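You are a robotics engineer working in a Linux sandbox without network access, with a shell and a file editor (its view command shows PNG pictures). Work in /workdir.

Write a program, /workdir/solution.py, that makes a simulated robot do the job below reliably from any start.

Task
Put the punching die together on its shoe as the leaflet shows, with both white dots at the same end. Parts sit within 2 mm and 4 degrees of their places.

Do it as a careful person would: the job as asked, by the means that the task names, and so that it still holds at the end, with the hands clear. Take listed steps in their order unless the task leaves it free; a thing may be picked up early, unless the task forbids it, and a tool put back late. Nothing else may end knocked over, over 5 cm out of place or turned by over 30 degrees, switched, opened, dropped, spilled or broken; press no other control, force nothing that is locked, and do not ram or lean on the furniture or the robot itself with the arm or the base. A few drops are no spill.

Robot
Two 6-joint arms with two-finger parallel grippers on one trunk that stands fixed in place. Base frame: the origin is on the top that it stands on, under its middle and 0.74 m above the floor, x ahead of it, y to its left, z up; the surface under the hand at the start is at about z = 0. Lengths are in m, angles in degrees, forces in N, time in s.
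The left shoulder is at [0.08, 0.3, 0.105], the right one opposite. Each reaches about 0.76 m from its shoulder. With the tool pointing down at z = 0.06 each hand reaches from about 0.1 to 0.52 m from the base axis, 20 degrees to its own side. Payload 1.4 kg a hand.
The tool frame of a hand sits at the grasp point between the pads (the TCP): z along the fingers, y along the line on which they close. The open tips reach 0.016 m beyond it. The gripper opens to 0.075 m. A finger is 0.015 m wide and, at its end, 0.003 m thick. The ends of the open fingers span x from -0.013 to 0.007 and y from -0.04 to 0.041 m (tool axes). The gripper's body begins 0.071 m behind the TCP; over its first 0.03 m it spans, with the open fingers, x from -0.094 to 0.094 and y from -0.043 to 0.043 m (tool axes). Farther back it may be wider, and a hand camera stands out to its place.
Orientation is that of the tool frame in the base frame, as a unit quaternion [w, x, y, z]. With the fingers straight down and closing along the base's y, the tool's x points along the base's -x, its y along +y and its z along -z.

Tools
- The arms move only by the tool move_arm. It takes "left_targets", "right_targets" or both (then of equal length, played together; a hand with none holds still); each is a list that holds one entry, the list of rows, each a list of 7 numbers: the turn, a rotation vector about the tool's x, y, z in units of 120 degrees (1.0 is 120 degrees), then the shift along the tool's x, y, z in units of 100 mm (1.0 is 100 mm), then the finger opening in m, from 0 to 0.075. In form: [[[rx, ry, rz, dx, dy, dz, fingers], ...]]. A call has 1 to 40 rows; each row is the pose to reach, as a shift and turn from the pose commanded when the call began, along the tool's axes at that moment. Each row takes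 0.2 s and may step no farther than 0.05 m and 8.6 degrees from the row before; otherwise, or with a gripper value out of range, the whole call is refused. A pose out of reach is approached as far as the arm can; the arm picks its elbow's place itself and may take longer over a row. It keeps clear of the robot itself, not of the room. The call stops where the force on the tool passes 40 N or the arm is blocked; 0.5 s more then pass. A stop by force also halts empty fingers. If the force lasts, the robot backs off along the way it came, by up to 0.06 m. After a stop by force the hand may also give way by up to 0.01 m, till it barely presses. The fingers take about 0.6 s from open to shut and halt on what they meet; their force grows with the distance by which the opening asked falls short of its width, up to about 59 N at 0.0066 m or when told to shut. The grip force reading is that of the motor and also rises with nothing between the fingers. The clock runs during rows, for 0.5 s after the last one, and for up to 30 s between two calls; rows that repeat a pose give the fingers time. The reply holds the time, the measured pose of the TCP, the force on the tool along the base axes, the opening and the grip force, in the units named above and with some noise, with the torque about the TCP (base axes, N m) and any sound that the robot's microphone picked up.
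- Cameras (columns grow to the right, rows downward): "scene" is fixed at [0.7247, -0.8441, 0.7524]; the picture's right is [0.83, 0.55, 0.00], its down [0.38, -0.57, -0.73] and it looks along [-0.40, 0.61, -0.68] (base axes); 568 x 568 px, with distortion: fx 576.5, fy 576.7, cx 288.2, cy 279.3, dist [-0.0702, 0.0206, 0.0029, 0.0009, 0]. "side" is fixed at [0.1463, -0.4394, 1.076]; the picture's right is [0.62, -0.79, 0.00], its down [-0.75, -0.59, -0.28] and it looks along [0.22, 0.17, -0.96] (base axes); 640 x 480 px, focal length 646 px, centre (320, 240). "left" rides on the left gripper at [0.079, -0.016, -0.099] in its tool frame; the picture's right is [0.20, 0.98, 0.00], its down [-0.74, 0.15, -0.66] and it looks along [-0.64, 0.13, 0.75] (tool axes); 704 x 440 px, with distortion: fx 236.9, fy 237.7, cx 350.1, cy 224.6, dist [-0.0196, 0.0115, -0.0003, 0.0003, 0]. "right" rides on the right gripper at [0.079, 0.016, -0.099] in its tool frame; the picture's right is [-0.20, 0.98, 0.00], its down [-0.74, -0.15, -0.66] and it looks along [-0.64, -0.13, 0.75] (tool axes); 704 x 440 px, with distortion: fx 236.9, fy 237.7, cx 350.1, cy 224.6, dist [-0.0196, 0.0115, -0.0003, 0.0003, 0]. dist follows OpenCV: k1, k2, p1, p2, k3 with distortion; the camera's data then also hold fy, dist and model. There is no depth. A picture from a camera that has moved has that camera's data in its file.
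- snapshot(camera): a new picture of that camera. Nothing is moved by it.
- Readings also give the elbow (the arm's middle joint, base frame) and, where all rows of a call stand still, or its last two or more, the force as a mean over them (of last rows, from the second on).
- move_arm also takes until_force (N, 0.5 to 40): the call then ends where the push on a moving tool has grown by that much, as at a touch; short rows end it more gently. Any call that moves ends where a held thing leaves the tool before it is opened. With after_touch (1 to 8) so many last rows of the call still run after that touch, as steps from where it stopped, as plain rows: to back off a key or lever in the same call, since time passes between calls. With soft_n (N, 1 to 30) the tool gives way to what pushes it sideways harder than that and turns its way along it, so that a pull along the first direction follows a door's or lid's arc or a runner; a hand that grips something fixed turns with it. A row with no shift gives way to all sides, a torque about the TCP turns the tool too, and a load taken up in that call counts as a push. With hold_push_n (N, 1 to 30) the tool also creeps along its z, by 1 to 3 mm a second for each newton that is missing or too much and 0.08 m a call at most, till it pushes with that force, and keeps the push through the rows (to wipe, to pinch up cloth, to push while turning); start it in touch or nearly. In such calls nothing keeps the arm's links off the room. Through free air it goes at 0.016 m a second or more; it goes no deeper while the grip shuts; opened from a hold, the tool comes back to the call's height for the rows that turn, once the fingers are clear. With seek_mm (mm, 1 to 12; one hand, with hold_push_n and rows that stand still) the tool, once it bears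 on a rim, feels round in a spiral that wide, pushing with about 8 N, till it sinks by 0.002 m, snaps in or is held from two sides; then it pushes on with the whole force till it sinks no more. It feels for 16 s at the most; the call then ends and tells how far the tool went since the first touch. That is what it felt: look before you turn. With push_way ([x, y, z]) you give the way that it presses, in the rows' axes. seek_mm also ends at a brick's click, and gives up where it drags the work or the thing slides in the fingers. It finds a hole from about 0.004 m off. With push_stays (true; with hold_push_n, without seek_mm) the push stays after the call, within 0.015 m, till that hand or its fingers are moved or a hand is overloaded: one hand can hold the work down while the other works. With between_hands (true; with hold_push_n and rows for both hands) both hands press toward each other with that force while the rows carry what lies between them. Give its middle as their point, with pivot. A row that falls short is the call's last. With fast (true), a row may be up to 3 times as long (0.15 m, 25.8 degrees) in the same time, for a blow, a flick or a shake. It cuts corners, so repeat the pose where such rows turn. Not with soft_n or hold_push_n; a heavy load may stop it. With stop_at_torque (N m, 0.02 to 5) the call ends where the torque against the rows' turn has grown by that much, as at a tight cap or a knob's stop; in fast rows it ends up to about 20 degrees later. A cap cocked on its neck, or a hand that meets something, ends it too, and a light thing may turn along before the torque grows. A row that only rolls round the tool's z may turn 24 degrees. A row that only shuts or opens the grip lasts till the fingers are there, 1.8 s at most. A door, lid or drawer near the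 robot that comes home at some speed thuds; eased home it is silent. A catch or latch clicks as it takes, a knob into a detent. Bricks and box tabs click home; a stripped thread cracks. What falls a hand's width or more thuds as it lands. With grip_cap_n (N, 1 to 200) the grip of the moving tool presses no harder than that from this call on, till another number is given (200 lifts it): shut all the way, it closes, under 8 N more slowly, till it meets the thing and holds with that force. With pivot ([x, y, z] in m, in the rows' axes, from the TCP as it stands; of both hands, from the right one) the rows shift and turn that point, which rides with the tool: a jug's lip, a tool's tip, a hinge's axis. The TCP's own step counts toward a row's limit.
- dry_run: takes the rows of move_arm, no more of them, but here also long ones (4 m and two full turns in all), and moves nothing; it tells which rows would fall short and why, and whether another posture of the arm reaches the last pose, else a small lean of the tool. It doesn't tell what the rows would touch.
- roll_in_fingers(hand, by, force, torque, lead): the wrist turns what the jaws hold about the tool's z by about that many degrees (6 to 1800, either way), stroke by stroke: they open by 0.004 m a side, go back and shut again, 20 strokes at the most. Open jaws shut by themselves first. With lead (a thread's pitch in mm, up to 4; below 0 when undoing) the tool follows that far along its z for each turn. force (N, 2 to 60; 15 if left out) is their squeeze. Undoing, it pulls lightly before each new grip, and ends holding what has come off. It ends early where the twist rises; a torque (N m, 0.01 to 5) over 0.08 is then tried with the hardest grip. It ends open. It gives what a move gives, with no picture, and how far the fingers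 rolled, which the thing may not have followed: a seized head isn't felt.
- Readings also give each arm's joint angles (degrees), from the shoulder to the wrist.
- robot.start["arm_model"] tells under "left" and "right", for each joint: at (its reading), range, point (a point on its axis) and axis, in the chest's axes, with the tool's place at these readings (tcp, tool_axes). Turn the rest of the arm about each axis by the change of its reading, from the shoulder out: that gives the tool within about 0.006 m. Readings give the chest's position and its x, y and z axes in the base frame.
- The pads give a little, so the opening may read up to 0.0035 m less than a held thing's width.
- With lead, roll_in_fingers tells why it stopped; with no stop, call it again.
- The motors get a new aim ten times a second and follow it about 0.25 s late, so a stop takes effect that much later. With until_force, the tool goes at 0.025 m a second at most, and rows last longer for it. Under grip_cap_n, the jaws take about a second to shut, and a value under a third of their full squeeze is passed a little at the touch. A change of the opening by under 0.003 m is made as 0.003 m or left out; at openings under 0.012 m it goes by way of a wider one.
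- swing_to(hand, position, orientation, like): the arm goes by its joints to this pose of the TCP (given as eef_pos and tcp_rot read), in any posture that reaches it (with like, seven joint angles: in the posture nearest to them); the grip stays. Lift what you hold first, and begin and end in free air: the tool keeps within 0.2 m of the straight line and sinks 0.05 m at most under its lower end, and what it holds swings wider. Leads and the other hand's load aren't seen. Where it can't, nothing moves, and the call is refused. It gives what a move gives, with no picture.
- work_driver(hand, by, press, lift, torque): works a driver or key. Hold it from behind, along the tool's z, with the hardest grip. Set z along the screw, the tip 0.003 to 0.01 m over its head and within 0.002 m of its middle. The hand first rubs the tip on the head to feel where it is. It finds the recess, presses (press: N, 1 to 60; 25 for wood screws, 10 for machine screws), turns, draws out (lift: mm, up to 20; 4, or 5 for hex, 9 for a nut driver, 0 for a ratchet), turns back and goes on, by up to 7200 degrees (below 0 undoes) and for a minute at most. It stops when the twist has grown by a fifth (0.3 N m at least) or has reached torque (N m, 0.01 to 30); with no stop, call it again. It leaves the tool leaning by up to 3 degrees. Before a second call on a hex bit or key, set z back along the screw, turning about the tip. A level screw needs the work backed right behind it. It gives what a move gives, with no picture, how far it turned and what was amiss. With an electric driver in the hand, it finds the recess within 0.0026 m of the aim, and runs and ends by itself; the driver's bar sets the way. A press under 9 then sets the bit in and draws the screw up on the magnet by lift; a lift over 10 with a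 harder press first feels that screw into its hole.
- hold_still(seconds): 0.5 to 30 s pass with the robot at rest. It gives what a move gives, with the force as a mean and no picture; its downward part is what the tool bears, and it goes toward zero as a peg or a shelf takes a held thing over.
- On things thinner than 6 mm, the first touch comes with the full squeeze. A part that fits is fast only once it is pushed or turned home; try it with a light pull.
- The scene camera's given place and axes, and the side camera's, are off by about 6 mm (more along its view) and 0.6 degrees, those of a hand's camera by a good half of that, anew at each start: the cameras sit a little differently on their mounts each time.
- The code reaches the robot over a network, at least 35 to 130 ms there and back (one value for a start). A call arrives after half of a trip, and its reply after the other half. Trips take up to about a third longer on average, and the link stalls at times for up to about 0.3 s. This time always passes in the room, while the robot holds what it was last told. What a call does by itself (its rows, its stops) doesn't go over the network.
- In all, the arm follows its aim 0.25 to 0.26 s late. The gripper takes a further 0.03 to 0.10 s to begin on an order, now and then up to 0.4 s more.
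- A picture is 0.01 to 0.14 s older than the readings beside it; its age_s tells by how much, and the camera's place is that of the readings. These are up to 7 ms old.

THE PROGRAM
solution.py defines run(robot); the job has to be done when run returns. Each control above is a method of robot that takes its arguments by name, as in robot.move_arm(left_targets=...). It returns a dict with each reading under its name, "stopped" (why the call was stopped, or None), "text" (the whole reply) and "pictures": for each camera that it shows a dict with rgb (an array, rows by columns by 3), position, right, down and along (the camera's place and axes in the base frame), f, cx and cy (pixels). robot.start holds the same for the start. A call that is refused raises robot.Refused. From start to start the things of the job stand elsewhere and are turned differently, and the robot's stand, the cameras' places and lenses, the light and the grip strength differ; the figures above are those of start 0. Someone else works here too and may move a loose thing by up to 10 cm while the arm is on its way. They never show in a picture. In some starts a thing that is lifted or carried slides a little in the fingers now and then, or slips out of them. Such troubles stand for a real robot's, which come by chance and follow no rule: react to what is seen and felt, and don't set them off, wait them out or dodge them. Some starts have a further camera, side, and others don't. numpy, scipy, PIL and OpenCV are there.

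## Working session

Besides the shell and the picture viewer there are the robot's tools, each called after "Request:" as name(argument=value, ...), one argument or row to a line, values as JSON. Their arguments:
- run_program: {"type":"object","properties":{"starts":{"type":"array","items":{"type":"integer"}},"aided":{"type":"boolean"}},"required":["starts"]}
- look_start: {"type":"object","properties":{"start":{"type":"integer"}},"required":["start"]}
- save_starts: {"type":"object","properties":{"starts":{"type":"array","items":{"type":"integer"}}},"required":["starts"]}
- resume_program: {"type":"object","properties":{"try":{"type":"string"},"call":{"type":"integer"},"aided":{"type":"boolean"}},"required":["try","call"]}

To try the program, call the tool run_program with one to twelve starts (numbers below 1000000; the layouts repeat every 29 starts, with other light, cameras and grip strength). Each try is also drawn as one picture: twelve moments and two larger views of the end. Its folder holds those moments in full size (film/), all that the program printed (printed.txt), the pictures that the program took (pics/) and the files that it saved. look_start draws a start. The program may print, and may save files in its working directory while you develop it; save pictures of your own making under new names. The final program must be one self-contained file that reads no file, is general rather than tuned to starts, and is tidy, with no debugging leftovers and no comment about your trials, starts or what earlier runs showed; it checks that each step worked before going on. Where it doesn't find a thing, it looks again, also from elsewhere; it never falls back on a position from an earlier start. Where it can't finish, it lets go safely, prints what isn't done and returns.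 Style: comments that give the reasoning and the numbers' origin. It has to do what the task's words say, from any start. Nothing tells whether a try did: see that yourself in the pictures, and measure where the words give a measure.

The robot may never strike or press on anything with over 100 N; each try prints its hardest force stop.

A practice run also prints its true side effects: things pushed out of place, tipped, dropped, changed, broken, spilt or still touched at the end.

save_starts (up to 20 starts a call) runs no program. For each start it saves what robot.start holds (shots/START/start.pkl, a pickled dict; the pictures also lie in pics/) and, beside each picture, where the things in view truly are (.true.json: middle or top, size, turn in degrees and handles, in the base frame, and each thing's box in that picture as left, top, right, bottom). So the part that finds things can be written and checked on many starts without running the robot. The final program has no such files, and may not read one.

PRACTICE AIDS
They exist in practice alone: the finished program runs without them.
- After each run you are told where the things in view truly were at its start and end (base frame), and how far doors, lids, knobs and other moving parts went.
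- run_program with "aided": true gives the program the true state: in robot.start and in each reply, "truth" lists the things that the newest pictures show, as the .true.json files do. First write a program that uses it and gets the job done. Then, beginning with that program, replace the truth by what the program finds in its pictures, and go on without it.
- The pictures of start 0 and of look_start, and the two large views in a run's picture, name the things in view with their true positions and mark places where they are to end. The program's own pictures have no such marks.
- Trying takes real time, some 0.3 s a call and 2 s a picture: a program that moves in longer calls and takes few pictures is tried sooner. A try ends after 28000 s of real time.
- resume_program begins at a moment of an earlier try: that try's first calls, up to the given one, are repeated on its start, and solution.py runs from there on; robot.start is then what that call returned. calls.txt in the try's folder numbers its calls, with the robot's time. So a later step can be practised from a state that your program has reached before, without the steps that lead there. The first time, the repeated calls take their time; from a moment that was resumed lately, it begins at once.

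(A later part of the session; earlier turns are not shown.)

View /workdir/v/a.png

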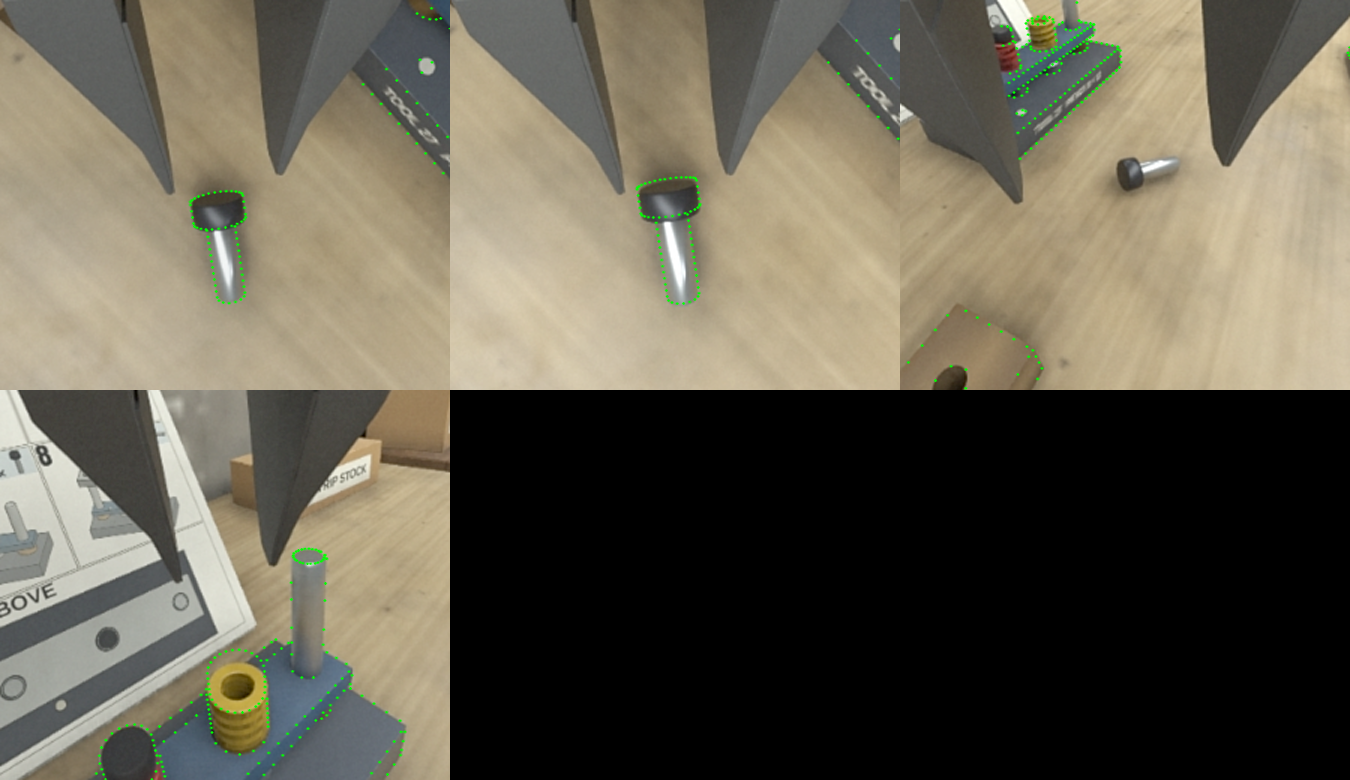

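```bash
cd /workdir && cat src/65_find.py dev/lk.py
```

```text
# ---------------------------------------------------------------------------
# Finding things. The pictures are laid over each other at the height of a
# kind's top, where only that kind is sharp. Patches of its colour and size
# are then tried against the pictures' edges.
# ---------------------------------------------------------------------------

# Tints beside the wood, with their spreads, as read off the parts' tops in many pictures.
STEEL = (-0.1, -0.13, -0.23), (0.45, 0.05, 0.08)
BLACK = (-1.05, -0.15, -0.30), (0.3, 0.05, 0.08)
TINTS = {
    LEAFLET: ((0.3, -0.15, -0.25), (0.3, 0.05, 0.08)),
    SHOE: ((-0.58, -0.19, -0.33), (0.25, 0.04, 0.07)),
    STRIPPER: ((-0.38, -0.36, -0.48), (0.3, 0.08, 0.1)),
    TOP_PLATE: ((0.15, -0.14, -0.24), (0.35, 0.05, 0.07)),
    PILLAR: STEEL, SMALL_BUTTON: STEEL, LARGE_BUTTON: STEEL, SMALL_PUNCH: BLACK, LARGE_PUNCH: BLACK,
    COLLAR: ((-0.5, 0.17, 0.36), (0.35, 0.07, 0.16)),
    RED_SPRING: ((-0.4, 0.55, -0.13), (0.35, 0.2, 0.15)),
    YELLOW_SPRING: ((-0.1, 0.06, 0.65), (0.35, 0.06, 0.25)),
}
PILLAR_IN_RACK = 4 * MM  # the rack's holes end this far over the bench
SURE = 0.2  # the least score of a find: its edge support times the root of its colour share; real parts reach 0.35 to 0.7


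def clear_views(pictures, thing, others, count):
    """The pictures that show the thing's top largest."""
    marks = np.vstack([thing.middle, apply(thing.pose, thing.kind.points[::1 + len(thing.kind.points) // 8])])
    worth = []
    for picture in pictures:
        seen = picture.inside(picture.project(marks), 6) & ~picture.gripper.hides(picture.eye, marks, 2 * MM)
        for other in others:
            if other is not thing and other.kind.size > 0.1:
                seen &= ~other.hides(picture.eye, marks, -3 * MM)
        worth.append(seen.mean() ** 2 * abs(picture.eye[2] - thing.middle[2]) / norm(thing.middle - picture.eye) ** 3)
    return [pictures[i] for i in np.argsort(worth)[::-1][:count] if worth[i] > 0.1 * max(worth)]


def score_of(fit, colour):
    """A few edge points may fit by chance; a small part in two pictures shows about 90."""
    return fit.support * np.sqrt(colour) * min(fit.count / 70, 1)


def dot_contrast(thing, pictures):
    """How much lighter the white dot's place is than the same place at the other end."""
    places = apply(thing.pose, DOTS[thing.kind] * np.array([[1, 1, 1], [-1, -1, 1]]))
    levels = []
    for picture in pictures:
        pixels = picture.project(places)
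        seen = picture.inside(pixels, 2) & ~picture.gripper.hides(picture.eye, places, 2 * MM)
        levels.append(np.where(seen, picture.sample(picture.tints_beside_wood(), pixels[None])[0, :, 0], np.nan))
    plain = TINTS[thing.kind][0][0]
    here, there = (np.median(seen[seen == seen]) if (seen == seen).any() else None for seen in np.reshape(levels, (-1, 2)).T)
    if here is None or there is None:  # a dot is lighter than its plate by 0.8 or so
        return 0.0 if here is there else here - plain - 0.4 if there is None else plain + 0.4 - there
    return here - there


class Sweep:
    CELL, COARSE = 2 * MM, 5

    def __init__(self, pictures, low, high):
        self.pictures, self.low = pictures, np.array(low, float)
        counts = np.ceil((np.array(high) - self.low) / (self.CELL * self.COARSE)).astype(int)
        self.shape = tuple(counts * self.COARSE)
        self.knots = self.spot(np.moveaxis(np.indices(counts), 0, -1) * self.COARSE + (self.COARSE - 1) / 2)
        self.tints = [picture.tints_beside_wood() for picture in pictures]
        self.clear = [picture.clear_of_gripper().astype(np.float32) for picture in pictures]

    def spot(self, cells):
        return self.low + np.asarray(cells) * self.CELL

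    def views(self, images, z):
        """Each image as it falls on the level z, and how much its picture can tell there."""
        knots = np.dstack([self.knots, np.full(self.knots.shape[:2], z)])
        for picture, image, clear in zip(self.pictures, images, self.clear):
            pixels = picture.project(knots)
            if picture.eye[2] > z + 0.01 and picture.inside(pixels).any():
                size = (picture.eye[2] - z) / norm(knots - picture.eye) ** 3
                pixels, size = (cv2.resize(a.astype(np.float32), self.shape[::-1]) for a in (pixels, size ** 1.5))
                yield picture.sample(image, pixels), size * (picture.sample(clear, pixels) > 0.99)

    def share(self, tint, z):
        """For each cell of the level z, the share of the pictures that show that tint there."""
        mean, spread = np.float32(tint)
        alike = [np.exp(-0.25 * (((image - mean) / spread) ** 2 @ np.ones(3, np.float32))) for image in self.tints]
        total, weights = np.zeros((2,) + self.shape, np.float32)
        for view, weight in self.views(alike, z):
            total += view * weight
            weights += weight
        return total / (weights + 0.3)

    def seen_against_wood(self, levels):
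        """For each level, the cells that some picture shows in front of bare wood: they are empty."""
        woods = [cv2.erode(picture.wood(), np.ones((3, 3))) for picture in self.pictures]
        return [np.any([(view > 0.99) & (weight > 0.3) for view, weight in self.views(woods, z)], 0) for z in levels]

    @staticmethod
    def peaks(score, count, apart):
        score = score.copy()
        for _ in range(count):
            cell = np.unravel_index(score.argmax(), score.shape)
            if score[cell] < 0.1:
                return
            yield cell
            cv2.circle(score, (int(cell[1]), int(cell[0])), int(apart), 0, -1)

    def round_guesses(self, kind, foot, free):
        radius = norm(np.moveaxis(np.indices((25, 25)), 0, -1) - 12) * self.CELL
        bore = norm(kind.rims[0][0, :2]) if kind.rims else -1
        top = (radius > bore) & (radius < kind.radius - 0.5 * MM)
        around = (radius > kind.radius + 3 * MM) & (radius < kind.radius + 9 * MM)
        score = cv2.filter2D(self.share(TINTS[kind], foot + kind.height), -1, top / top.sum() - around / around.sum()) * free
        return [(standing(*self.spot(cell), z=foot), score[cell]) for cell in self.peaks(score, 5, 8)]

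    def flat_guesses(self, layers, free, turn):
        """layers: (share, low corner, high corner, width of a border that lacks the tint), in the kind's frame."""
        offsets = (np.moveaxis(np.indices((125, 125)), 0, -1) - 62) * 2 * self.CELL
        yaws = np.arange(0, turn, 5 * DEG)
        scores = np.zeros((len(yaws),) + free[::2, ::2].shape, np.float32)
        for share, low, high, border in layers:
            share = cv2.blur(share, (3, 3))[::2, ::2]
            for score, yaw in zip(scores, yaws):
                local = offsets @ spin(2, yaw)[:2, :2]
                outside = np.maximum(low - local, local - high).max(-1)
                on, beside = outside < 0, (outside > 2 * MM) & (outside < border)
                score += cv2.filter2D(share, -1, on / on.sum() - beside / beside.sum()) / len(layers)
        best = scores.max(0) * free[::2, ::2]
        return [(standing(*self.spot(np.multiply(cell, 2)), yaws[scores[:, cell[0], cell[1]].argmax()]), best[cell])
                for cell in self.peaks(best, 3, 6)]

    def free(self, kind, others, floor):
        """The cells in which a thing could rest at that height: clear of the others, and over one if off the bench."""
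        cells = self.spot(np.moveaxis(np.indices(self.shape)[:, ::2, ::2], 0, -1))
        over, under = (np.dstack([cells, np.full(cells.shape[:2], floor + z * MM)]) for z in (5, -3))
        free = np.full(cells.shape[:2], True) if floor < 0.01 else np.any([other.distance(under) < 0 for other in others], 0)
        for other in others:
            if {kind, other.kind} != {PILLAR, RACK}:
                free &= other.distance(over) > 4 * MM
        return cv2.resize(free.astype(np.float32), self.shape[::-1], interpolation=cv2.INTER_NEAREST)

    def guesses(self, kind, others, floor):
        free = self.free(kind, others, floor)
        if kind.round:
            return self.round_guesses(kind, floor, free)
        if kind is RACK:
            # It hardly differs from the bench in colour, but the pillars stand in its first two holes.
            pillars = [other.pose[:2, 3] for other in others if other.kind is PILLAR]
            first = RACK.rims[0].mean(0)[0]
            return [(standing(*a, np.arctan2(*(b - a)[::-1])) @ shift(-first), 0.5) for a, b in itertools.permutations(pillars, 2)]
        if kind is LEAFLET:
            # A level cut through the sloping sheet is a strip, and the higher the farther back.
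            front, back = LEAFLET_FACE[0], LEAFLET_FACE[2]
            cuts = [front + (back - front) * z / back[2] for z in (0.0, 0.07, 0.14)]
            return self.flat_guesses([(self.share(TINTS[kind], z), np.array([-0.21, y]), np.array([0.21, y + 0.025]), 0.025)
                                      for _, y, z in cuts], free, 2 * np.pi)
        plate = kind.solids[0]
        layer = self.share(TINTS[kind], floor + plate.high[2]), plate.low[:2], plate.high[:2], 0.014
        return [(shift(floor * UP) @ pose, score) for pose, score in self.flat_guesses([layer], free, np.pi)]

    def standing_things(self, kind, others, floor):
        """Things of that kind which the pictures may show upright at that height, each with its score."""
        for pose, colour in self.guesses(kind, others, floor):
            thing = Thing(kind, pose)
            views = clear_views(self.pictures, thing, others, 5)
            reaches = (10, 6, 4, 2.5) if kind is LEAFLET else (5, 3, 1.5)
            fit = Fit([thing], views, spread_of(4 if kind.round else 8, yaw_deg=0 if kind.round else 3), others, reaches=reaches)
            thing.pose = fit.move @ thing.pose
            if kind in DOTS:
                if dot_contrast(thing, views[:3]) < 0:
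                    thing.pose = thing.pose @ spin(2, np.pi)
                fit = Fit([thing], views, spread_of(3, yaw_deg=2), others, reaches=(3, 1.5))
                thing.pose = fit.move @ thing.pose
            yield score_of(fit, colour), thing

    def lying_things(self, kind, others, floor):
        """Likewise for a round part that has fallen over. Its colour (a punch's: its head's) tells the way it lies only if it is long."""
        head = kind.solids[0]
        corner = np.array([max((head.z1 - head.z0) / 2, 0.8 * head.r), 0.8 * head.r])
        lying = shift(-apply(kind.lying, head.centre)[0]) @ kind.lying
        layer = self.share(TINTS[kind], floor + head.r), -corner, corner, 0.014
        for pose, colour in self.flat_guesses([layer], self.free(None, others, floor), np.pi):
            pose = shift(floor * UP) @ pose
            thing = Thing(kind, pose @ lying)
            views = clear_views(self.pictures, thing, others, 4)
            if views:
                turns = np.array([-4, 0, 4] if kind is PILLAR else range(0, 360, 20)) * DEG
                thing.pose = best_fit(thing, pose @ spin(2, turns) @ lying, views[0], spread_of(5, yaw_deg=6), others, pose, search=8)[1]
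                # It may rest on something, which takes a fit in height and slope as well.
                fits = [Fit([thing], views, spread, others, shift(thing.middle), reaches=(7, 4, 2.5, 1.5))
                        for spread in (spread_of(3, 0, 4), spread_of(4, 4, 4, 5))]
                fit = fits[int(fits[1].support > fits[0].support + 0.08)]
                sunk = apply(fit.move @ thing.pose, kind.points)[:, 2].min() < floor - 1.5 * MM
                thing.pose = (fits[0] if sunk else fit).move @ thing.pose
                yield score_of(fit, colour), thing

    def find(self, kinds, others):
        """One upright thing for each entry of kinds, as far as they are found. Large ones first: they hide small ones."""
        things = []
        large = [[kind] * kinds.count(kind) for kind in (LEAFLET, SHOE, STRIPPER, TOP_PLATE, PILLAR, RACK)]
        for group in large + [[kind for kind in kinds if kind.round and kind is not PILLAR]]:
            found = [one for kind in dict.fromkeys(group)
                     for one in self.standing_things(kind, others + things, PILLAR_IN_RACK * (kind is PILLAR))]
            for score, thing in sorted(found, key=lambda one: -one[0]):
                taken = any(other.kind.round and norm(other.pose[:2, 3] - thing.pose[:2, 3]) < 0.018 for other in others + things)
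                # The leaflet's print breaks up its colour, but nothing else is like it.
                if score > SURE / (2 if thing.kind is LEAFLET else 1) and thing.kind in group and not (taken and thing.kind.round):
                    group.remove(thing.kind)
                    things.append(thing)
                    if thing.kind is LEAFLET:
                        others = others + [Thing(EASEL, thing.pose)]
        return things

    def anyhow(self, kind, others):
        """All things of a kind that the pictures may show: upright or fallen, on the bench or on something flat."""
        floors = [0.0] + [PILLAR_IN_RACK] * (kind is PILLAR)
        floors += [other.pose[2, 3] + other.kind.solids[0].high[2] for other in others
                   if other.kind in (SHOE, RACK, STRIPPER, TOP_PLATE) and kind is not SHOE]
        for floor in floors:
            if self.free(kind, others, floor).any():
                found = list(self.standing_things(kind, others, floor))
                if kind.round and floor != PILLAR_IN_RACK:
                    found += self.lying_things(kind, others, floor)
                for score, thing in found:
                    core = apply(thing.pose, np.array([solid.centre for solid in kind.solids]))
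                    if all(other.distance(core).min() > 2 * MM for other in others):
                        yield score, thing
import sys,glob;sys.path[:0]=['/workdir','/workdir/dev']
import S,store
from S import *
np.set_printoptions(precision=2,suppress=True,linewidth=200)
def get(run,n): return store.load('/workdir/runs/%s/look%03d.pkl'%(run,n),vars(S))
def draw(job,p,zoom=3,half=(110,80),centre=None,edges=True):
    c=p.project(apply(p.tool,PAD+[0,0,.015]) if centre is None else centre);x0,y0=np.clip((c-half).astype(int),0,[704-2*half[0],440-2*half[1]])
    im=cv2.resize(p.rgb[y0:y0+2*half[1],x0:x0+2*half[0]],None,fx=zoom,fy=zoom,interpolation=cv2.INTER_CUBIC)
    im=(255*(im/255.)**.75).astype(np.uint8)
    for t in job.bench.things if edges else []:
        if t.kind is LEAFLET: continue
        pts,_=visible_edges(t,p,job.bench.things)
        for u,v in (p.project(pts[::2])-[x0,y0]+.5)*zoom-.5: cv2.circle(im,(int(u*8),int(v*8)),6,(0,255,0) if t is not p.arm.held else (255,0,255),-1,cv2.LINE_AA,3)
    return im[::-1,::-1]
if __name__=='__main__':
    a=[x for x in sys.argv[2:] if x.isdigit()];z=2 if len(a)>2 else 3;h=(110,80)
    if 'wide' in sys.argv: z,h=1,(352,220)
    ims=[draw(*get(sys.argv[1],int(n))[:2],zoom=z,half=h,edges='plain' not in sys.argv) for n in a]
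    k=3 if z==2 else 2
    if len(ims)>k: ims+=[ims[0]*0]*(-len(ims)%k)
    cv2.imwrite('/workdir/v/a.png',np.vstack([np.hstack(ims[i:i+k]) for i in range(0,len(ims),k)])[...,::-1])
```

```bash
cd /workdir && cat src/70_plan.py
```

```text
# ---------------------------------------------------------------------------
# Planning: which hand takes a part, from where, and by which way.
# ---------------------------------------------------------------------------

# The steep pitches serve to stand up a part that has fallen over.
PITCHES, HEADINGS = np.arange(-60, 66, 5) * DEG, np.arange(0, 360, 10) * DEG
HANDY = (PITCHES > -42 * DEG) & (PITCHES < 52 * DEG)  # at these a part can be set down without the gripper meeting the bench

# The width that is gripped, and the fingertips' height over the part's foot (mm): low on flat parts,
# and on the others high enough to stay over whatever the part goes into.
GRIPS = {SMALL_BUTTON: (21.8, 20.5), LARGE_BUTTON: (27.6, 20.5), PILLAR: (15.9, 72), COLLAR: (28, 3), STRIPPER: (36, 2),
         RED_SPRING: (20, 12), YELLOW_SPRING: (26, 12), SMALL_PUNCH: (18, 37.5), LARGE_PUNCH: (24, 37.5), TOP_PLATE: (20, 23)}
TAKE_ROOM, RELEASE_ROOM = 14 * MM, 8 * MM  # how much wider than the part the fingers open
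OUT_OF_RACK = 45 * MM
PUNCHES = (SMALL_PUNCH, LARGE_PUNCH)

# Balls (x, y, z, radius in mm) that fill a finger, y counted outward from its pad, and the rest of the gripper.
FINGER_BALLS = np.array([(x, r, z, r) for z, r, xs in ((14.5, 1.5, (5.5, 2, -2)), (9, 2.2, (5, 0, -6)), (2, 3, (4, -4, -12)),
                                                       (-8, 4, (3, -5, -13, -21)), (-19, 6, (1, -10, -20, -30)),
                                                       (-33, 9, (-2, -20, -38)), (-53, 13, (-6, -28, -50)),
                                                       (-55, 5, (-68, -78, -89))) for x in xs]) * MM
BODY_BALLS = np.array([(x, y, z, 12) for x in (-12, -35, -58, -81) for y in (-33, -11, 11, 33) for z in (-77, -103)]
                      + [(-44, 0, -130, 34), (-44, 0, -166, 36), (25, 0, -120, 14), (55, 0, -118, 16)]) * MM
CAMERA_BALL = np.array([86, 17, -107, 15]) * MM
# The wrist's motors and the forearm: link, place on it and radius.
LINK_BALLS = [(3, (0.04, 0, 0.074), 0.04), (3, (0.07, 0, 0.074), 0.04), (3, (0, 0, 0), 0.05)] + [
    (2, (-0.06, 0, z), 0.04) for z in (0.06, 0.12, 0.18)]

TRUNK = Kind("trunk", [rod(130, 0, 75), rod(70, 75, 900)])
ARM_FOOT = Kind("arm's foot", [Box(0.08, 0.21, 0, 0.022), rod(80, 0, 75), rod(110, 75, 150)])
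WALL = Kind("wall", [Solid(list(itertools.product((-1.2, 1.2), (0, 0.2), (0, 1.0))))])
BENCH_LOW, BENCH_HIGH = (-0.1, -0.75), (0.9, 0.75)
CLUTTER_HEIGHT = 0.08  # of what else stands on the bench: tins and cartons


def over_fingertips(kind):
    """The height of a held part's top over the fingertips, which is also how far it can slide down and stay held."""
    return kind.height - GRIPS[kind][1] * MM


def pinch(spot, tips, heading, pitch):
    """The tool with its pads over a spot and the fingertips' lower corner at that height."""
    under_pad = 4 * MM * np.cos(pitch) + 5 * MM * abs(np.sin(pitch))
    return tool_pose(spot * [1, 1, 0] + (tips + under_pad)[..., None] * UP, heading, pitch) @ shift(-PAD)


def grasps(kind):
    """Tool poses in the part's frame, by pitch and heading."""
    pitch, heading = np.meshgrid(PITCHES, HEADINGS, indexing="ij")
    return pinch(np.zeros(3), GRIPS[kind][1] * MM, heading, pitch)


def loose_grasps(thing, askew):
    """Grasps that reach farther than the proper ones and hold well enough for dragging.

    Gives tool poses, their costs, the turn that the shutting jaws give the thing, and the opening.
    Grasps askew leave more choice of the hand's heading, but take wider jaws.
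    """
    kind = thing.kind
    if thing.directed:
        # Anywhere along a plate or a fallen part.
        opening = GRIPS[kind][0] * MM + RELEASE_ROOM + 14 * MM * askew if kind.round else OPEN
        axis = 2 * kind.round
        low, high = kind.points[:, axis].min(), kind.points[:, axis].max()
        along = [0] if kind.squat else np.linspace(-1, 1, 5 if kind.round else 11)
        skews = range(-40, 41, 10) if askew or not kind.round else [0]
        along, skew, end, pitch = np.array(list(itertools.product(along, skews, (0, 180), range(-30, 56, 5)))).T
        spots = apply(thing.pose, np.outer((low + high) / 2 + 0.38 * along * (high - low), np.eye(3)[axis]))
        heading = np.arctan2(*thing.pose[1::-1, axis]) + (end + skew) * DEG
        tools = pinch(spots, apply(thing.pose, kind.points)[:, 2].min() + 2 * MM, heading, pitch * DEG)
        return tools, (skew / 20) ** 2 + along ** 2 + (pitch / 35) ** 2 + 10 * (pitch < -10), skew * DEG, opening
    # Rolled jaws lift the camera off the bench, but the upper one has to stay under the part's top.
    # Should they slip, they had better push the part back than away.
    rolls, beyond = (range(-40, 41, 5), (0, 3)) if kind.squat else ([0], [0])
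    heading, pitch, roll, beyond, under = np.array(list(itertools.product(
        range(0, 360, 5), range(36, 69, 2), rolls, beyond, (1.5, 3.5, 6) if kind.squat else (1.5,)))).T
    rise = kind.radius * np.tan(np.arcsin(abs(np.sin(roll * DEG)) * np.sin(pitch * DEG)))
    pads = thing.pose[:3, 3] + spin(2, heading * DEG)[:, :3, 0] * beyond[:, None] * MM + np.outer(kind.height - rise - under * MM, UP)
    tools = tool_pose(pads, heading * DEG, pitch * DEG) @ spin(2, roll * DEG) @ shift(-PAD)
    return tools, (roll / 20) ** 2 + (3 - beyond) / 2 + (6 - under) / 3, np.zeros(len(tools)), (GRIPS[kind][0] + 2) * MM + TAKE_ROOM


def hovering(tool, kind):
    """The pose from which a part is looked at and approached: fingertips 25 mm over it, and drawn back as they lean."""
    rise = 25 * MM + over_fingertips(kind)
    back = -tool[..., :3, 2] * [1, 1, 0]
    return shift(rise * (UP + 0.7 * back)) @ tool


def same_when_turned(kind, costs):
    """Each heading's cost if the part may be turned in the ways that leave it as it was."""
    if kind.round:
        return np.broadcast_to(costs.min(-1, keepdims=True), costs.shape)
    return np.minimum(costs, np.roll(costs, len(HEADINGS) // 2, -1)) if kind is TOP_PLATE else costs


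def across(only):
    """The headings that will do: all, or only the two at which the jaws close across a part's x."""
    return np.arange(len(HEADINGS)) % (len(HEADINGS) // 2 if only else 1) == 0


def posture_cost(q):
    """Low for a bent elbow and a wrist near its middle. With the elbow at 34 degrees, 8 mm of reach are left."""
    cost = sum((np.maximum(least * DEG - q[..., 2], 0) / (scale * DEG)) ** 2 for least, scale in ((50, 25), (34, 5)))
    cost = cost + (q[..., 4] / (45 * DEG)) ** 2 + (q[..., 5] / (120 * DEG)) ** 2
    return np.where(within_range(q), cost, np.inf)


def pitch_cost():
    """At 10 degrees the fingertips stand right under the wrist, and the camera still looks well down."""
    return ((PITCHES[:, None] - 8 * DEG) / (25 * DEG)) ** 2


def crowding(gap):
    """The fingers need 25 mm round a part, and 50 mm leave the choice of a grasp free."""
    return np.where(gap > 0.025, np.maximum(0.05 - gap, 0) / 0.02, np.inf)


@functools.lru_cache(maxsize=None)
def surface_points(kind):
    """Points about a centimetre apart on a part's outside."""
    points = []
    for solid in kind.solids:
        low, high = solid.points.min(0), solid.points.max(0)
        levels = np.linspace(low[2], high[2], 2 + int((high[2] - low[2]) / 0.015))
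        if isinstance(solid, Cylinder):
            points += [circle(solid.r, z, count=8) for z in levels]
        else:
            points.append(list(itertools.product(np.linspace(low[0], high[0], 17), (low[1], 0, high[1]), levels)))
    return np.vstack(points)


def robot_balls(arm, q, opening, loaded=False):
    """Centres (for each posture) and radii of balls that fill the gripper, the forearm and what it carries."""
    camera = CAMERA_BALL * [1, SIDE[arm.hand], 1, 1]
    fingers = [np.c_[centres, FINGER_BALLS[:, 3]] for centres in on_both_fingers(FINGER_BALLS[:, :3], opening)]
    balls = np.vstack(fingers + [BODY_BALLS, camera])
    if loaded:
        load = surface_points(arm.held.kind)
        slid = load[load[:, 2] < MM] - (Seat.hover_for(arm.held.kind) - 15 * MM) * UP
        load = apply(arm.in_hand, np.vstack([load, slid]))
        balls = np.vstack([balls, np.c_[load, np.zeros(len(load))]])
    links = link_poses(arm.hand, q)
    centres = [apply(links[link], point)[..., None, :] for link, point, _ in LINK_BALLS]
    return (np.concatenate([apply(arm.pose_at(q), balls[:, :3])] + centres, -2),
            np.r_[balls[:, 3], [radius for _, _, radius in LINK_BALLS]])


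class Bench:
    """What is known to stand on the bench, and how much room that leaves."""

    def __init__(self, arms):
        self.arms, self.things = arms, []
        self.fixed = [Thing(TRUNK, np.eye(4))] + [Thing(ARM_FOOT, standing(*arm_base(arm.hand)[:2])) for arm in arms]
        self.to_clutter = None  # for each cell of the bench, the distance to the nearest unknown thing

    def map_clutter(self, sweep):
        """Whatever is neither bare wood nor a known thing is kept clear of as well."""
        for leaflet in (thing for thing in self.things if thing.kind is LEAFLET):
            # The easel has its back to a wall, and the rack is screwed down in line with that wall.
            yaw = yaw_of(leaflet.pose)
            yaw += sum(wrap(2 * (yaw_of(thing.pose) - yaw)) / 2 for thing in self.things if thing.kind is RACK)
            behind = spin(2, yaw)[:3, 1]
            # The survey has shown that the arms have 0.3 m of room round their bases.
            wall = max(*apply(leaflet.pose, EASEL.points) @ behind, *(arm_base(arm.hand) @ behind + 0.3 for arm in self.arms))
            self.fixed += [Thing(EASEL, leaflet.pose), Thing(WALL, spin(2, yaw) @ shift(0, wall))]
        bare, *above = sweep.seen_against_wood((0.0, 0.025, 0.05))
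        cells = np.dstack([sweep.spot(np.moveaxis(np.indices(sweep.shape), 0, -1)), np.full(sweep.shape, 5 * MM)])
        known = np.any([thing.distance(cells) < 0.025 for thing in self.things + self.fixed if thing.kind is not WALL], 0)
        # Slivers under 3 cm are what parts hide from the cameras, not things.
        clutter = cv2.morphologyEx((~(bare | np.any(above, 0) | known)).astype(np.uint8), cv2.MORPH_OPEN, np.ones((15, 15)))
        self.to_clutter = cv2.distanceTransform(1 - clutter, cv2.DIST_L2, 3) * sweep.CELL

    def beside_clutter(self, points):
        cells = np.clip(((points[..., :2] - BENCH_LOW) / Sweep.CELL).astype(int), 0, np.array(self.to_clutter.shape) - 1)
        return self.to_clutter[cells[..., 0], cells[..., 1]]

    def room(self, arm, q, opening, loaded=False, ignore=(), also=()):
        """For each posture, the narrowest gap between the arm and anything else, up to 2 cm."""
        if q.size > 6 * 400:
            return in_batches(lambda some: self.room(arm, some, opening, loaded, ignore, also), q, 1, 400)
        centres, radii = robot_balls(arm, q, opening, loaded)
        gaps = np.minimum(centres[..., 2] - radii, 0.02)
        if self.to_clutter is not None:
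            gaps = np.minimum(gaps, np.maximum(self.beside_clutter(centres), centres[..., 2] - CLUTTER_HEIGHT) - radii)
        radii = np.broadcast_to(radii, gaps.shape)
        for thing in [thing for thing in self.things if thing not in ignore and thing is not arm.held] + self.fixed + list(also):
            low, high = (pick(apply(thing.pose, thing.kind.points), 0) for pick in (np.min, np.max))
            near = np.maximum(low - centres, centres - high).max(-1) < radii + 0.02
            if near.any():
                gaps[near] = np.minimum(gaps[near], thing.distance(centres[near]) - radii[near])
        gap = gaps.min(-1)
        # The arms' own links, as thick lines: those of the other arm, which is parked, and this one's upper arm.
        for other in self.arms:
            links = link_poses(other.hand, q if other is arm else other.parked)
            chain = [links[1][..., :3, 3], links[2][..., :3, 3]]
            if other is not arm:
                chain += [links[3][:3, 3], apply(links[3], (0.07, 0, 0.074)), apply(links[5], (0, 0, 0.08)), apply(links[5], WRIST_TO_TCP)]
            for start, end in zip(chain, chain[1:]):
                start, span = start[..., None, :], (end - start)[..., None, :]
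                count = -3 if other is arm else None  # the forearm may lie along the upper arm
                offsets = centres[..., :count, :] - start
                along = np.clip((offsets * span).sum(-1) / (span * span).sum(-1), 0, 1)
                thickness = 0.053 if other is arm else 0.08  # dry_run refuses gaps to the upper arm's axis under about 0.05
                gap = np.minimum(gap, (norm(offsets - along[..., None] * span) - radii[..., :count]).min(-1) - thickness)
        return gap

    def costs(self, arm, tools, opening, usable=True, ignore=(), also=(), check=True):
        """The cost of each grasp, given the tool's poses from the lowest to the highest; infinite if it won't do."""
        q = np.array([in_batches(arm.joints_at, tool, 2, 5000) for tool in tools])
        cost = np.where(usable, posture_cost(q).max(0), np.inf)
        for dead_end in arm.dead_ends:
            cost = cost + 10 * (abs(q - dead_end)[..., :4].max(-1) < 15 * DEG).any(0)
        if check and np.isfinite(cost).any():
            open_ = np.isfinite(cost)
            # The fingertips are meant to come within 2 mm of what is under them, so that height is judged apart.
            lowest = self.room(arm, q[0][open_], opening, ignore=ignore, also=also)
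            raised = arm.joints_at(shift(5 * MM * UP) @ tools[0][open_])
            postures = np.concatenate([np.where(np.isnan(raised), q[1][open_], raised)[None], q[1:, open_]])
            gap = self.room(arm, postures, opening, ignore=ignore, also=also).min(0)
            cost[open_] += np.where((lowest > 0.5 * MM) & (gap > 2.5 * MM), np.maximum(7 * MM - gap, 0) / (2 * MM), np.inf)
        return cost

    def reach_costs(self, arm, thing, poses):
        """Costs of taking or leaving the thing at each of many poses, by the arm's reach alone."""
        return in_batches(lambda some: self.table_costs(arm, thing, some, False).astype(np.float32), poses, 2, 20)

    def table_costs(self, arm, thing, pose=None, check=True):
        """Costs of taking the thing from where it is, or of taking or leaving it at that pose."""
        kind, place = thing.kind, thing.pose if pose is None else pose
        tool = place[..., None, None, :, :] @ grasps(kind)
        hover = hovering(tool, kind)
        tools = [tool, shift((hover - tool)[..., :3, 3] / 2) @ tool, hover] if check else [tool, hover]
        if kind is PILLAR:
            tools.append(shift(OUT_OF_RACK * UP) @ tool)
        there = [Thing(kind, pose)] if check and pose is not None else []
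        usable = across(kind is STRIPPER or lean_of(place).max() > 45 * DEG)
        return pitch_cost() + self.costs(arm, tools, GRIPS[kind][0] * MM + TAKE_ROOM, usable, [thing] * len(there), there, check)

    def seat_costs(self, arm, thing, seat):
        """Costs of fitting the thing, and for each grasp how far over its seat it has to be let go."""
        kind = thing.kind
        tool = seat.pose @ grasps(kind)
        top = seat.hover - seat.floor
        best, drop = np.full(tool.shape[:2], np.inf), np.zeros(tool.shape[:2])
        for low in np.array([0, 4, 8, 12, 16] if seat.guide is PILLAR else [0]) * MM:
            tools = [shift(height * UP) @ tool for height in np.linspace(low, top, 4)]
            # The fitting is where the pitch matters most; and a longer slide is a little worse.
            cost = self.costs(arm, tools, GRIPS[kind][0] * MM + RELEASE_ROOM, across(kind is STRIPPER), [thing])
            cost += 4 * pitch_cost() + low / (10 * MM)
            drop[cost < best] = low
            best = np.minimum(best, cost)
        return best, drop

    def best_carry(self, kind, taking, leaving):
        """The cheapest (cost, arm, tool in the part's frame when taken, and when left, index of the latter)."""
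        total = np.array([same_when_turned(kind, a) + b for a, b in zip(taking, leaving)])
        hand, pitch, heading = np.unravel_index(total.argmin(), total.shape)
        turns = range(len(HEADINGS)) if kind.round else (0, len(HEADINGS) // 2) if kind is TOP_PLATE else (0,)
        first = min(((heading + turn) % len(HEADINGS) for turn in turns), key=lambda i: taking[hand][pitch, i])
        return Carry(total.min(), self.arms[hand], grasps(kind)[pitch, first], grasps(kind)[pitch, heading], (hand, pitch, heading))

    def gaps_round(self, thing, poses):
        """For each of these poses, the gap between the thing and its nearest neighbour."""
        if poses.size > 16 * 1000:
            return in_batches(lambda some: self.gaps_round(thing, some), poses, 2, 1000)
        feet = apply(poses, surface_points(thing.kind)[::2]) * [1, 1, 0] + 5 * MM * UP
        return np.min([other.distance(feet) for other in self.things + self.fixed if other is not thing]
                      + [self.beside_clutter(feet)], 0).min(-1)

    def free_spots(self, thing):
        """Spots of bare bench 3 cm apart, the turns that matter there, and a cost for each that grows as room runs out."""
        spots = np.array(list(itertools.product(np.arange(0.1, 0.6, 0.03), np.arange(-0.66, 0.67, 0.03))))
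        reach = np.min([norm(spots - arm_base(arm.hand)[:2]) for arm in self.arms], 0)
        spots = shift(np.c_[spots, np.zeros(len(spots))][(reach > 0.18) & (reach < 0.53)])
        yaws = HEADINGS[:1] if thing.kind.round else HEADINGS
        cost = crowding(self.gaps_round(thing, spots[:, None] @ spin(2, yaws)))
        return spots[np.isfinite(cost).any(1)], yaws, cost[np.isfinite(cost).any(1)]

    def fitting(self, thing, seat, taking=None):
        """The best carry to the seat, given the costs of taking the thing."""
        costs, drops = zip(*(self.seat_costs(arm, thing, seat) for arm in self.arms))
        carry = self.best_carry(thing.kind, np.zeros_like(costs) if taking is None else taking, costs)
        carry.drop = np.array(drops)[carry.index]
        return carry, costs

    def plan(self, thing, seat):
        """The next carry of the thing toward its seat: straight there, or to a spot from which that is easier."""
        kind = thing.kind
        taking = [self.table_costs(arm, thing) for arm in self.arms]
        for hand, pitch in thing.missed:
            taking[hand][max(pitch - 1, 0):pitch + 2] += 4
        best, fitting = self.fitting(thing, seat, taking)
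        # A carry more is worth about 30 degrees of pitch at the seat, and more for a part that topples easily.
        extra = 12 if kind.slender else 3
        least = extra + np.min(taking) + np.min(fitting)
        if best.cost <= least + 1 or not np.isfinite(least):
            return best
        # Spots are ranked by the arms' reach alone, which is quick, and only the first ones checked for room.
        spots, yaws, crowded = self.free_spots(thing)
        any_way = Thing(TOP_PLATE if kind is STRIPPER else kind, None)
        there = np.array([self.reach_costs(arm, any_way, spots) for arm in self.arms])
        legs = [np.array([same_when_turned(kind, cost) for cost in ends], np.float32)[:, None] for ends in (taking, fitting)]
        arrive, leave = (np.array([(np.roll(there, -turn, -1) + leg).min((0, 2, 3)) for turn in range(len(yaws))]).T for leg in legs)
        nearer = 20 + 20 * norm(spots[:, :2, 3] - seat.pose[:2, 3])[:, None]  # where even that takes a further carry
        rank = arrive + np.minimum(leave, nearer) + crowded + extra
        for _ in range(24):
            spot, turn = np.unravel_index(rank.argmin(), rank.shape)
            if not rank[spot, turn] < best.cost:
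                break
            pose = spots[spot] @ spin(2, yaws[turn])
            there = [self.table_costs(arm, thing, pose) for arm in self.arms]
            relay = self.best_carry(kind, taking, there)
            relay.cost += min(self.best_carry(kind, there, fitting).cost, nearer[spot, 0]) + crowded[spot, turn] + extra
            relay.spot = pose
            best = min(best, relay, key=lambda carry: carry.cost)
            rank[spot] = np.inf
        return best

    def choose(self, things, seat):
        """The best carry or drag for any of these things, and that thing. One that lies may be stood on either end."""
        def plans(planner):
            for thing in things:
                poses = [thing.pose]
                if thing.fallen and len(thing.kind.solids) == 1:
                    poses.append(thing.pose @ shift(thing.kind.height * UP) @ spin(0, np.pi))
                for thing.pose in poses:
                    yield planner(thing), thing, thing.pose

        best, thing, pose = min(plans(lambda thing: self.plan(thing, seat)), key=lambda plan: plan[0].cost)
        if not np.isfinite(best.cost) or best.spot is None and not HANDY[best.index[1]]:
            drag, other, lying = min(plans(self.plan_drag), key=lambda plan: plan[0].cost)
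            if drag.cost < best.cost:
                best, thing, pose = drag, other, lying
        thing.pose = pose
        return best, thing

    def still_fits(self, carry, seat):
        costs, drops = self.seat_costs(carry.arm, carry.arm.held, seat)
        carry.drop = drops[carry.index[1:]]
        return costs[carry.index[1:]] < carry.cost + 3

    def spot_for(self, arm):
        """A pose close by in which the arm can leave what it holds, just as it holds it."""
        thing = arm.held
        spots, yaws, crowded = self.free_spots(thing)
        poses = spots[:, None] @ spin(2, HEADINGS)
        tools = poses @ inverse(arm.in_hand)
        tools = np.array([tools, hovering(tools, thing.kind)])
        cost = crowded + norm(spots[:, None, :3, 3] - thing.middle) / 0.15
        likely = cost + self.costs(arm, tools, 0, check=False)
        cost = cost + self.costs(arm, shift(3 * MM * UP) @ tools, arm.width + RELEASE_ROOM, likely < np.sort(likely, None)[400])
        if not np.isfinite(cost.min()):
            raise Hopeless(f"there is no place to put the {thing.kind.name} down")
        return poses[np.unravel_index(cost.argmin(), cost.shape)]

    def plan_drag(self, thing, askew=False):
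        """For a thing that cannot be taken where it is: a loose grasp, and a place near by to drag it to."""
        tools, costs, turns, opening = loose_grasps(thing, askew)
        costs = np.array([costs + self.costs(arm, [tools, hovering(tools, thing.kind)], opening) for arm in self.arms])
        hands, which = np.nonzero(np.isfinite(costs))
        if not len(hands):
            return self.plan_drag(thing, True) if thing.fallen and not askew else Drag(np.inf, None, None, opening, None)
        pads = apply(tools[which], PAD)
        turned = shift(pads) @ spin(2, np.outer([0.5, 1], turns[which])) @ shift(-pads) @ thing.pose
        costs = costs[hands, which] + np.maximum(10 * MM - self.gaps_round(thing, turned).min(0), 0) / (2 * MM)
        drags = []
        for i in np.argsort(costs)[:4]:
            arm, tool = self.arms[hands[i]], tools[which[i]]
            cost, path = self.best_drag(thing, turned[1, i], arm, tool, opening)
            drags.append(Drag(costs[i] + cost, arm, inverse(thing.pose) @ tool, opening, path))
        return min(drags, key=lambda drag: drag.cost)

    def best_drag(self, thing, pose, arm, tool, opening):
        """The cost and the moves of the best straight drag for a thing that the tool holds in that pose."""
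        steps, ground = np.arange(-0.12, 0.121, 0.03), Thing(thing.kind, pose).ground
        ends = np.array([(0, 0, turn * DEG, x, y, 0) for turn in range(-50, 51, 25) for x in steps for y in steps])
        moves = ground @ twist(ends * np.linspace(0, 1, 7)[1:, None, None]) @ inverse(ground)
        gaps = self.gaps_round(thing, moves @ pose)
        # A little of its weight is taken, which keeps the fingertips off the bench.
        moves, places = shift(3 * MM * UP) @ moves, moves[-1] @ pose
        tools = np.concatenate([moves @ tool, hovering(moves[-1:] @ tool, thing.kind)])
        cost = self.costs(arm, tools, opening, gaps.min(0) > min(self.gaps_round(thing, pose) - MM, 12 * MM), [thing]) / 2
        cost += crowding(np.maximum(gaps[-1], 0.026)) + norm(ends[:, 3:]) / 0.08 + 2 * ends[:, 2] ** 2
        # A place from which it still cannot be taken counts by how near it is to the middle of an arm's range.
        far = 20 + 100 * np.min([abs(norm(places[:, :2, 3] - arm_base(one.hand)[:2]) - 0.35) for one in self.arms], 0)
        likely = cost + np.min([self.reach_costs(one, thing, places)[:, HANDY].min((1, 2)) for one in self.arms] + [far], 0)
        best = np.inf, None
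        for i in np.argsort(likely)[:12]:
            if likely[i] < best[0]:
                taking = min([self.table_costs(one, thing, places[i])[HANDY].min() for one in self.arms] + [far[i]])
                best = min(best, (cost[i] + taking, moves[:, i]), key=lambda one: one[0])
        return best

    def way_to(self, arm, goal):
        """Postures that lead to the goal with room to spare: lifted at the shoulder as far as it takes.

        Close to the trunk that may not do, and detours are tried at random.
        """
        def lifted(q, angle):
            return np.clip(q + np.array([0, -1, 0, 1, 0, 0]) * angle * DEG, LOWEST, np.maximum(HIGHEST, q))

        def folded(q):
            return np.r_[q[0], FOLDED[1:4], q[4:] / 2]

        ways = [[lifted(arm.q, a), lifted(goal, b)] for a, b in sorted(itertools.product((0, 6, 13, 22, 34), repeat=2), key=sum)]
        ways += [[lifted(arm.q, a), folded(arm.q), folded(goal), lifted(goal, b)] for a in (6, 22) for b in (6, 22)]
        detours = np.random.default_rng(0).normal(0, np.array([18, 8, 10, 10, 0, 10]) * DEG, (4, len(ways), 2, 6))
        ways += list(np.clip([[way[0], way[-1]] for way in ways] + detours, LOWEST, HIGHEST).reshape(-1, 2, 6))
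        best, widest = None, 0
        for way in ways:
            corners = np.vstack([arm.q, way, goal])
            q = np.vstack([np.linspace(a, b, 2 + int(abs(b - a).max() / (1.5 * DEG))) for a, b in zip(corners, corners[1:])])
            gap = self.room(arm, q, arm.width if arm.held else max(arm.width, arm.opening), arm.held is not None)
            # Near its ends a way cannot have more room than they have; from there on it wants 15 mm.
            tips = arm.pose_at(q)[:, :3, 3]
            wanted = np.minimum(15 * MM, np.minimum(*(max(gap[end] - MM, -0.02) + norm(tips - tips[end]) / 8 for end in (0, -1))))
            spare = (gap - wanted).min() + 10 * MM
            if spare > widest:
                best, widest = corners[1:], spare
            if spare >= 10 * MM:
                break
        if best is None:
            arm.dead_ends.append(goal)
            raise Trouble(f"no free way for the {arm.hand} arm")
        return [q for q, before in zip(best, [arm.q] + list(best)) if abs(q - before).max() > 1e-6] or [goal]


Drag = collections.namedtuple("Drag", "cost arm taken opening moves")


class Carry:
    def __init__(self, cost, arm, taken, left, index):
        self.cost, self.arm, self.taken, self.left, self.index = cost, arm, taken, left, index
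        self.spot = None  # where the part is set down on the bench, if it does not go to its seat
        self.drop = 0.0  # how far over its seat it is let go


class Seat:
    """A part's place on the shoe, and the entrances through which its foot has to find its way there."""

    def __init__(self, shoe, kind, x, floor, *entrances):
        self.shoe, self.kind, self.x, self.floor = shoe, kind, x * MM, floor * MM
        self.entrances = [(height * MM, guide) for height, guide in entrances]
        self.entry, self.guide = self.entrances[0]
        self.hover = self.entry + self.hover_for(kind)  # the height of the part's foot as it arrives
        self.thing = None  # the part that has been fitted here
        self.helped = 0  # how often it had to be helped down after it was let go
        self.feet = np.array([rim.mean(0) * [1, 0, 0] for rim in kind.rims[:2]] or [np.zeros(3)])  # where it has to enter

    @staticmethod
    def hover_for(kind):
        """High enough that a part which has slid down in the fingers on its way still touches nothing."""
        return np.clip(over_fingertips(kind) + 5 * MM, 15 * MM, 35 * MM)

    @property
    def pose(self):
        return self.shoe.pose @ shift(self.x, 0, self.floor)

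    def has_entered(self, thing):
        """Whether a part is in line with the seat, between it and the entrance. On a rim, it leans by up to 12 degrees."""
        offset = (thing.pose - self.pose)[:3, 3]
        return lean_of(thing.pose) < 16 * DEG and norm(offset[:2]) < 4 * MM and -4 * MM < offset[2] < self.entry - self.floor + 4 * MM

    def is_filled_by(self, thing):
        """The task allows 2 mm and 4 degrees; a picture tells a height to about 0.5 mm and a lean to 1 degree.

        A punch's head has play, which blurs its height; but a punch is either home or 7 mm proud.
        """
        proud, lean = (3.5 * MM, 4 * DEG) if self.kind in PUNCHES else (1.2 * MM, 2.5 * DEG)
        return self.has_entered(thing) and thing.pose[2, 3] < self.floor + proud and lean_of(thing.pose) < lean


# The leaflet's steps in their order: part, place along the shoe, height of its foot when seated, and the
# height and owner of each entrance (mm). The small button, the red spring and the small punch go at the dot's end.
STEPS = [
    (SMALL_BUTTON, -25, 5, (24, SHOE)), (LARGE_BUTTON, 25, 5, (24, SHOE)),
    (PILLAR, -74, 5, (24, SHOE)), (PILLAR, 74, 5, (24, SHOE)),
    (COLLAR, -74, 24, (117, PILLAR)), (COLLAR, 74, 24, (117, PILLAR)),
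    (STRIPPER, 0, 38, (117, PILLAR)),
    (RED_SPRING, -25, 46.3, (49, STRIPPER)), (YELLOW_SPRING, 25, 46.3, (49, STRIPPER)),
    (SMALL_PUNCH, -25, 38.6, (74, RED_SPRING), (46, STRIPPER)), (LARGE_PUNCH, 25, 38.6, (74, YELLOW_SPRING), (46, STRIPPER)),
    (TOP_PLATE, 0, 84.7, (117, PILLAR)),
]
```

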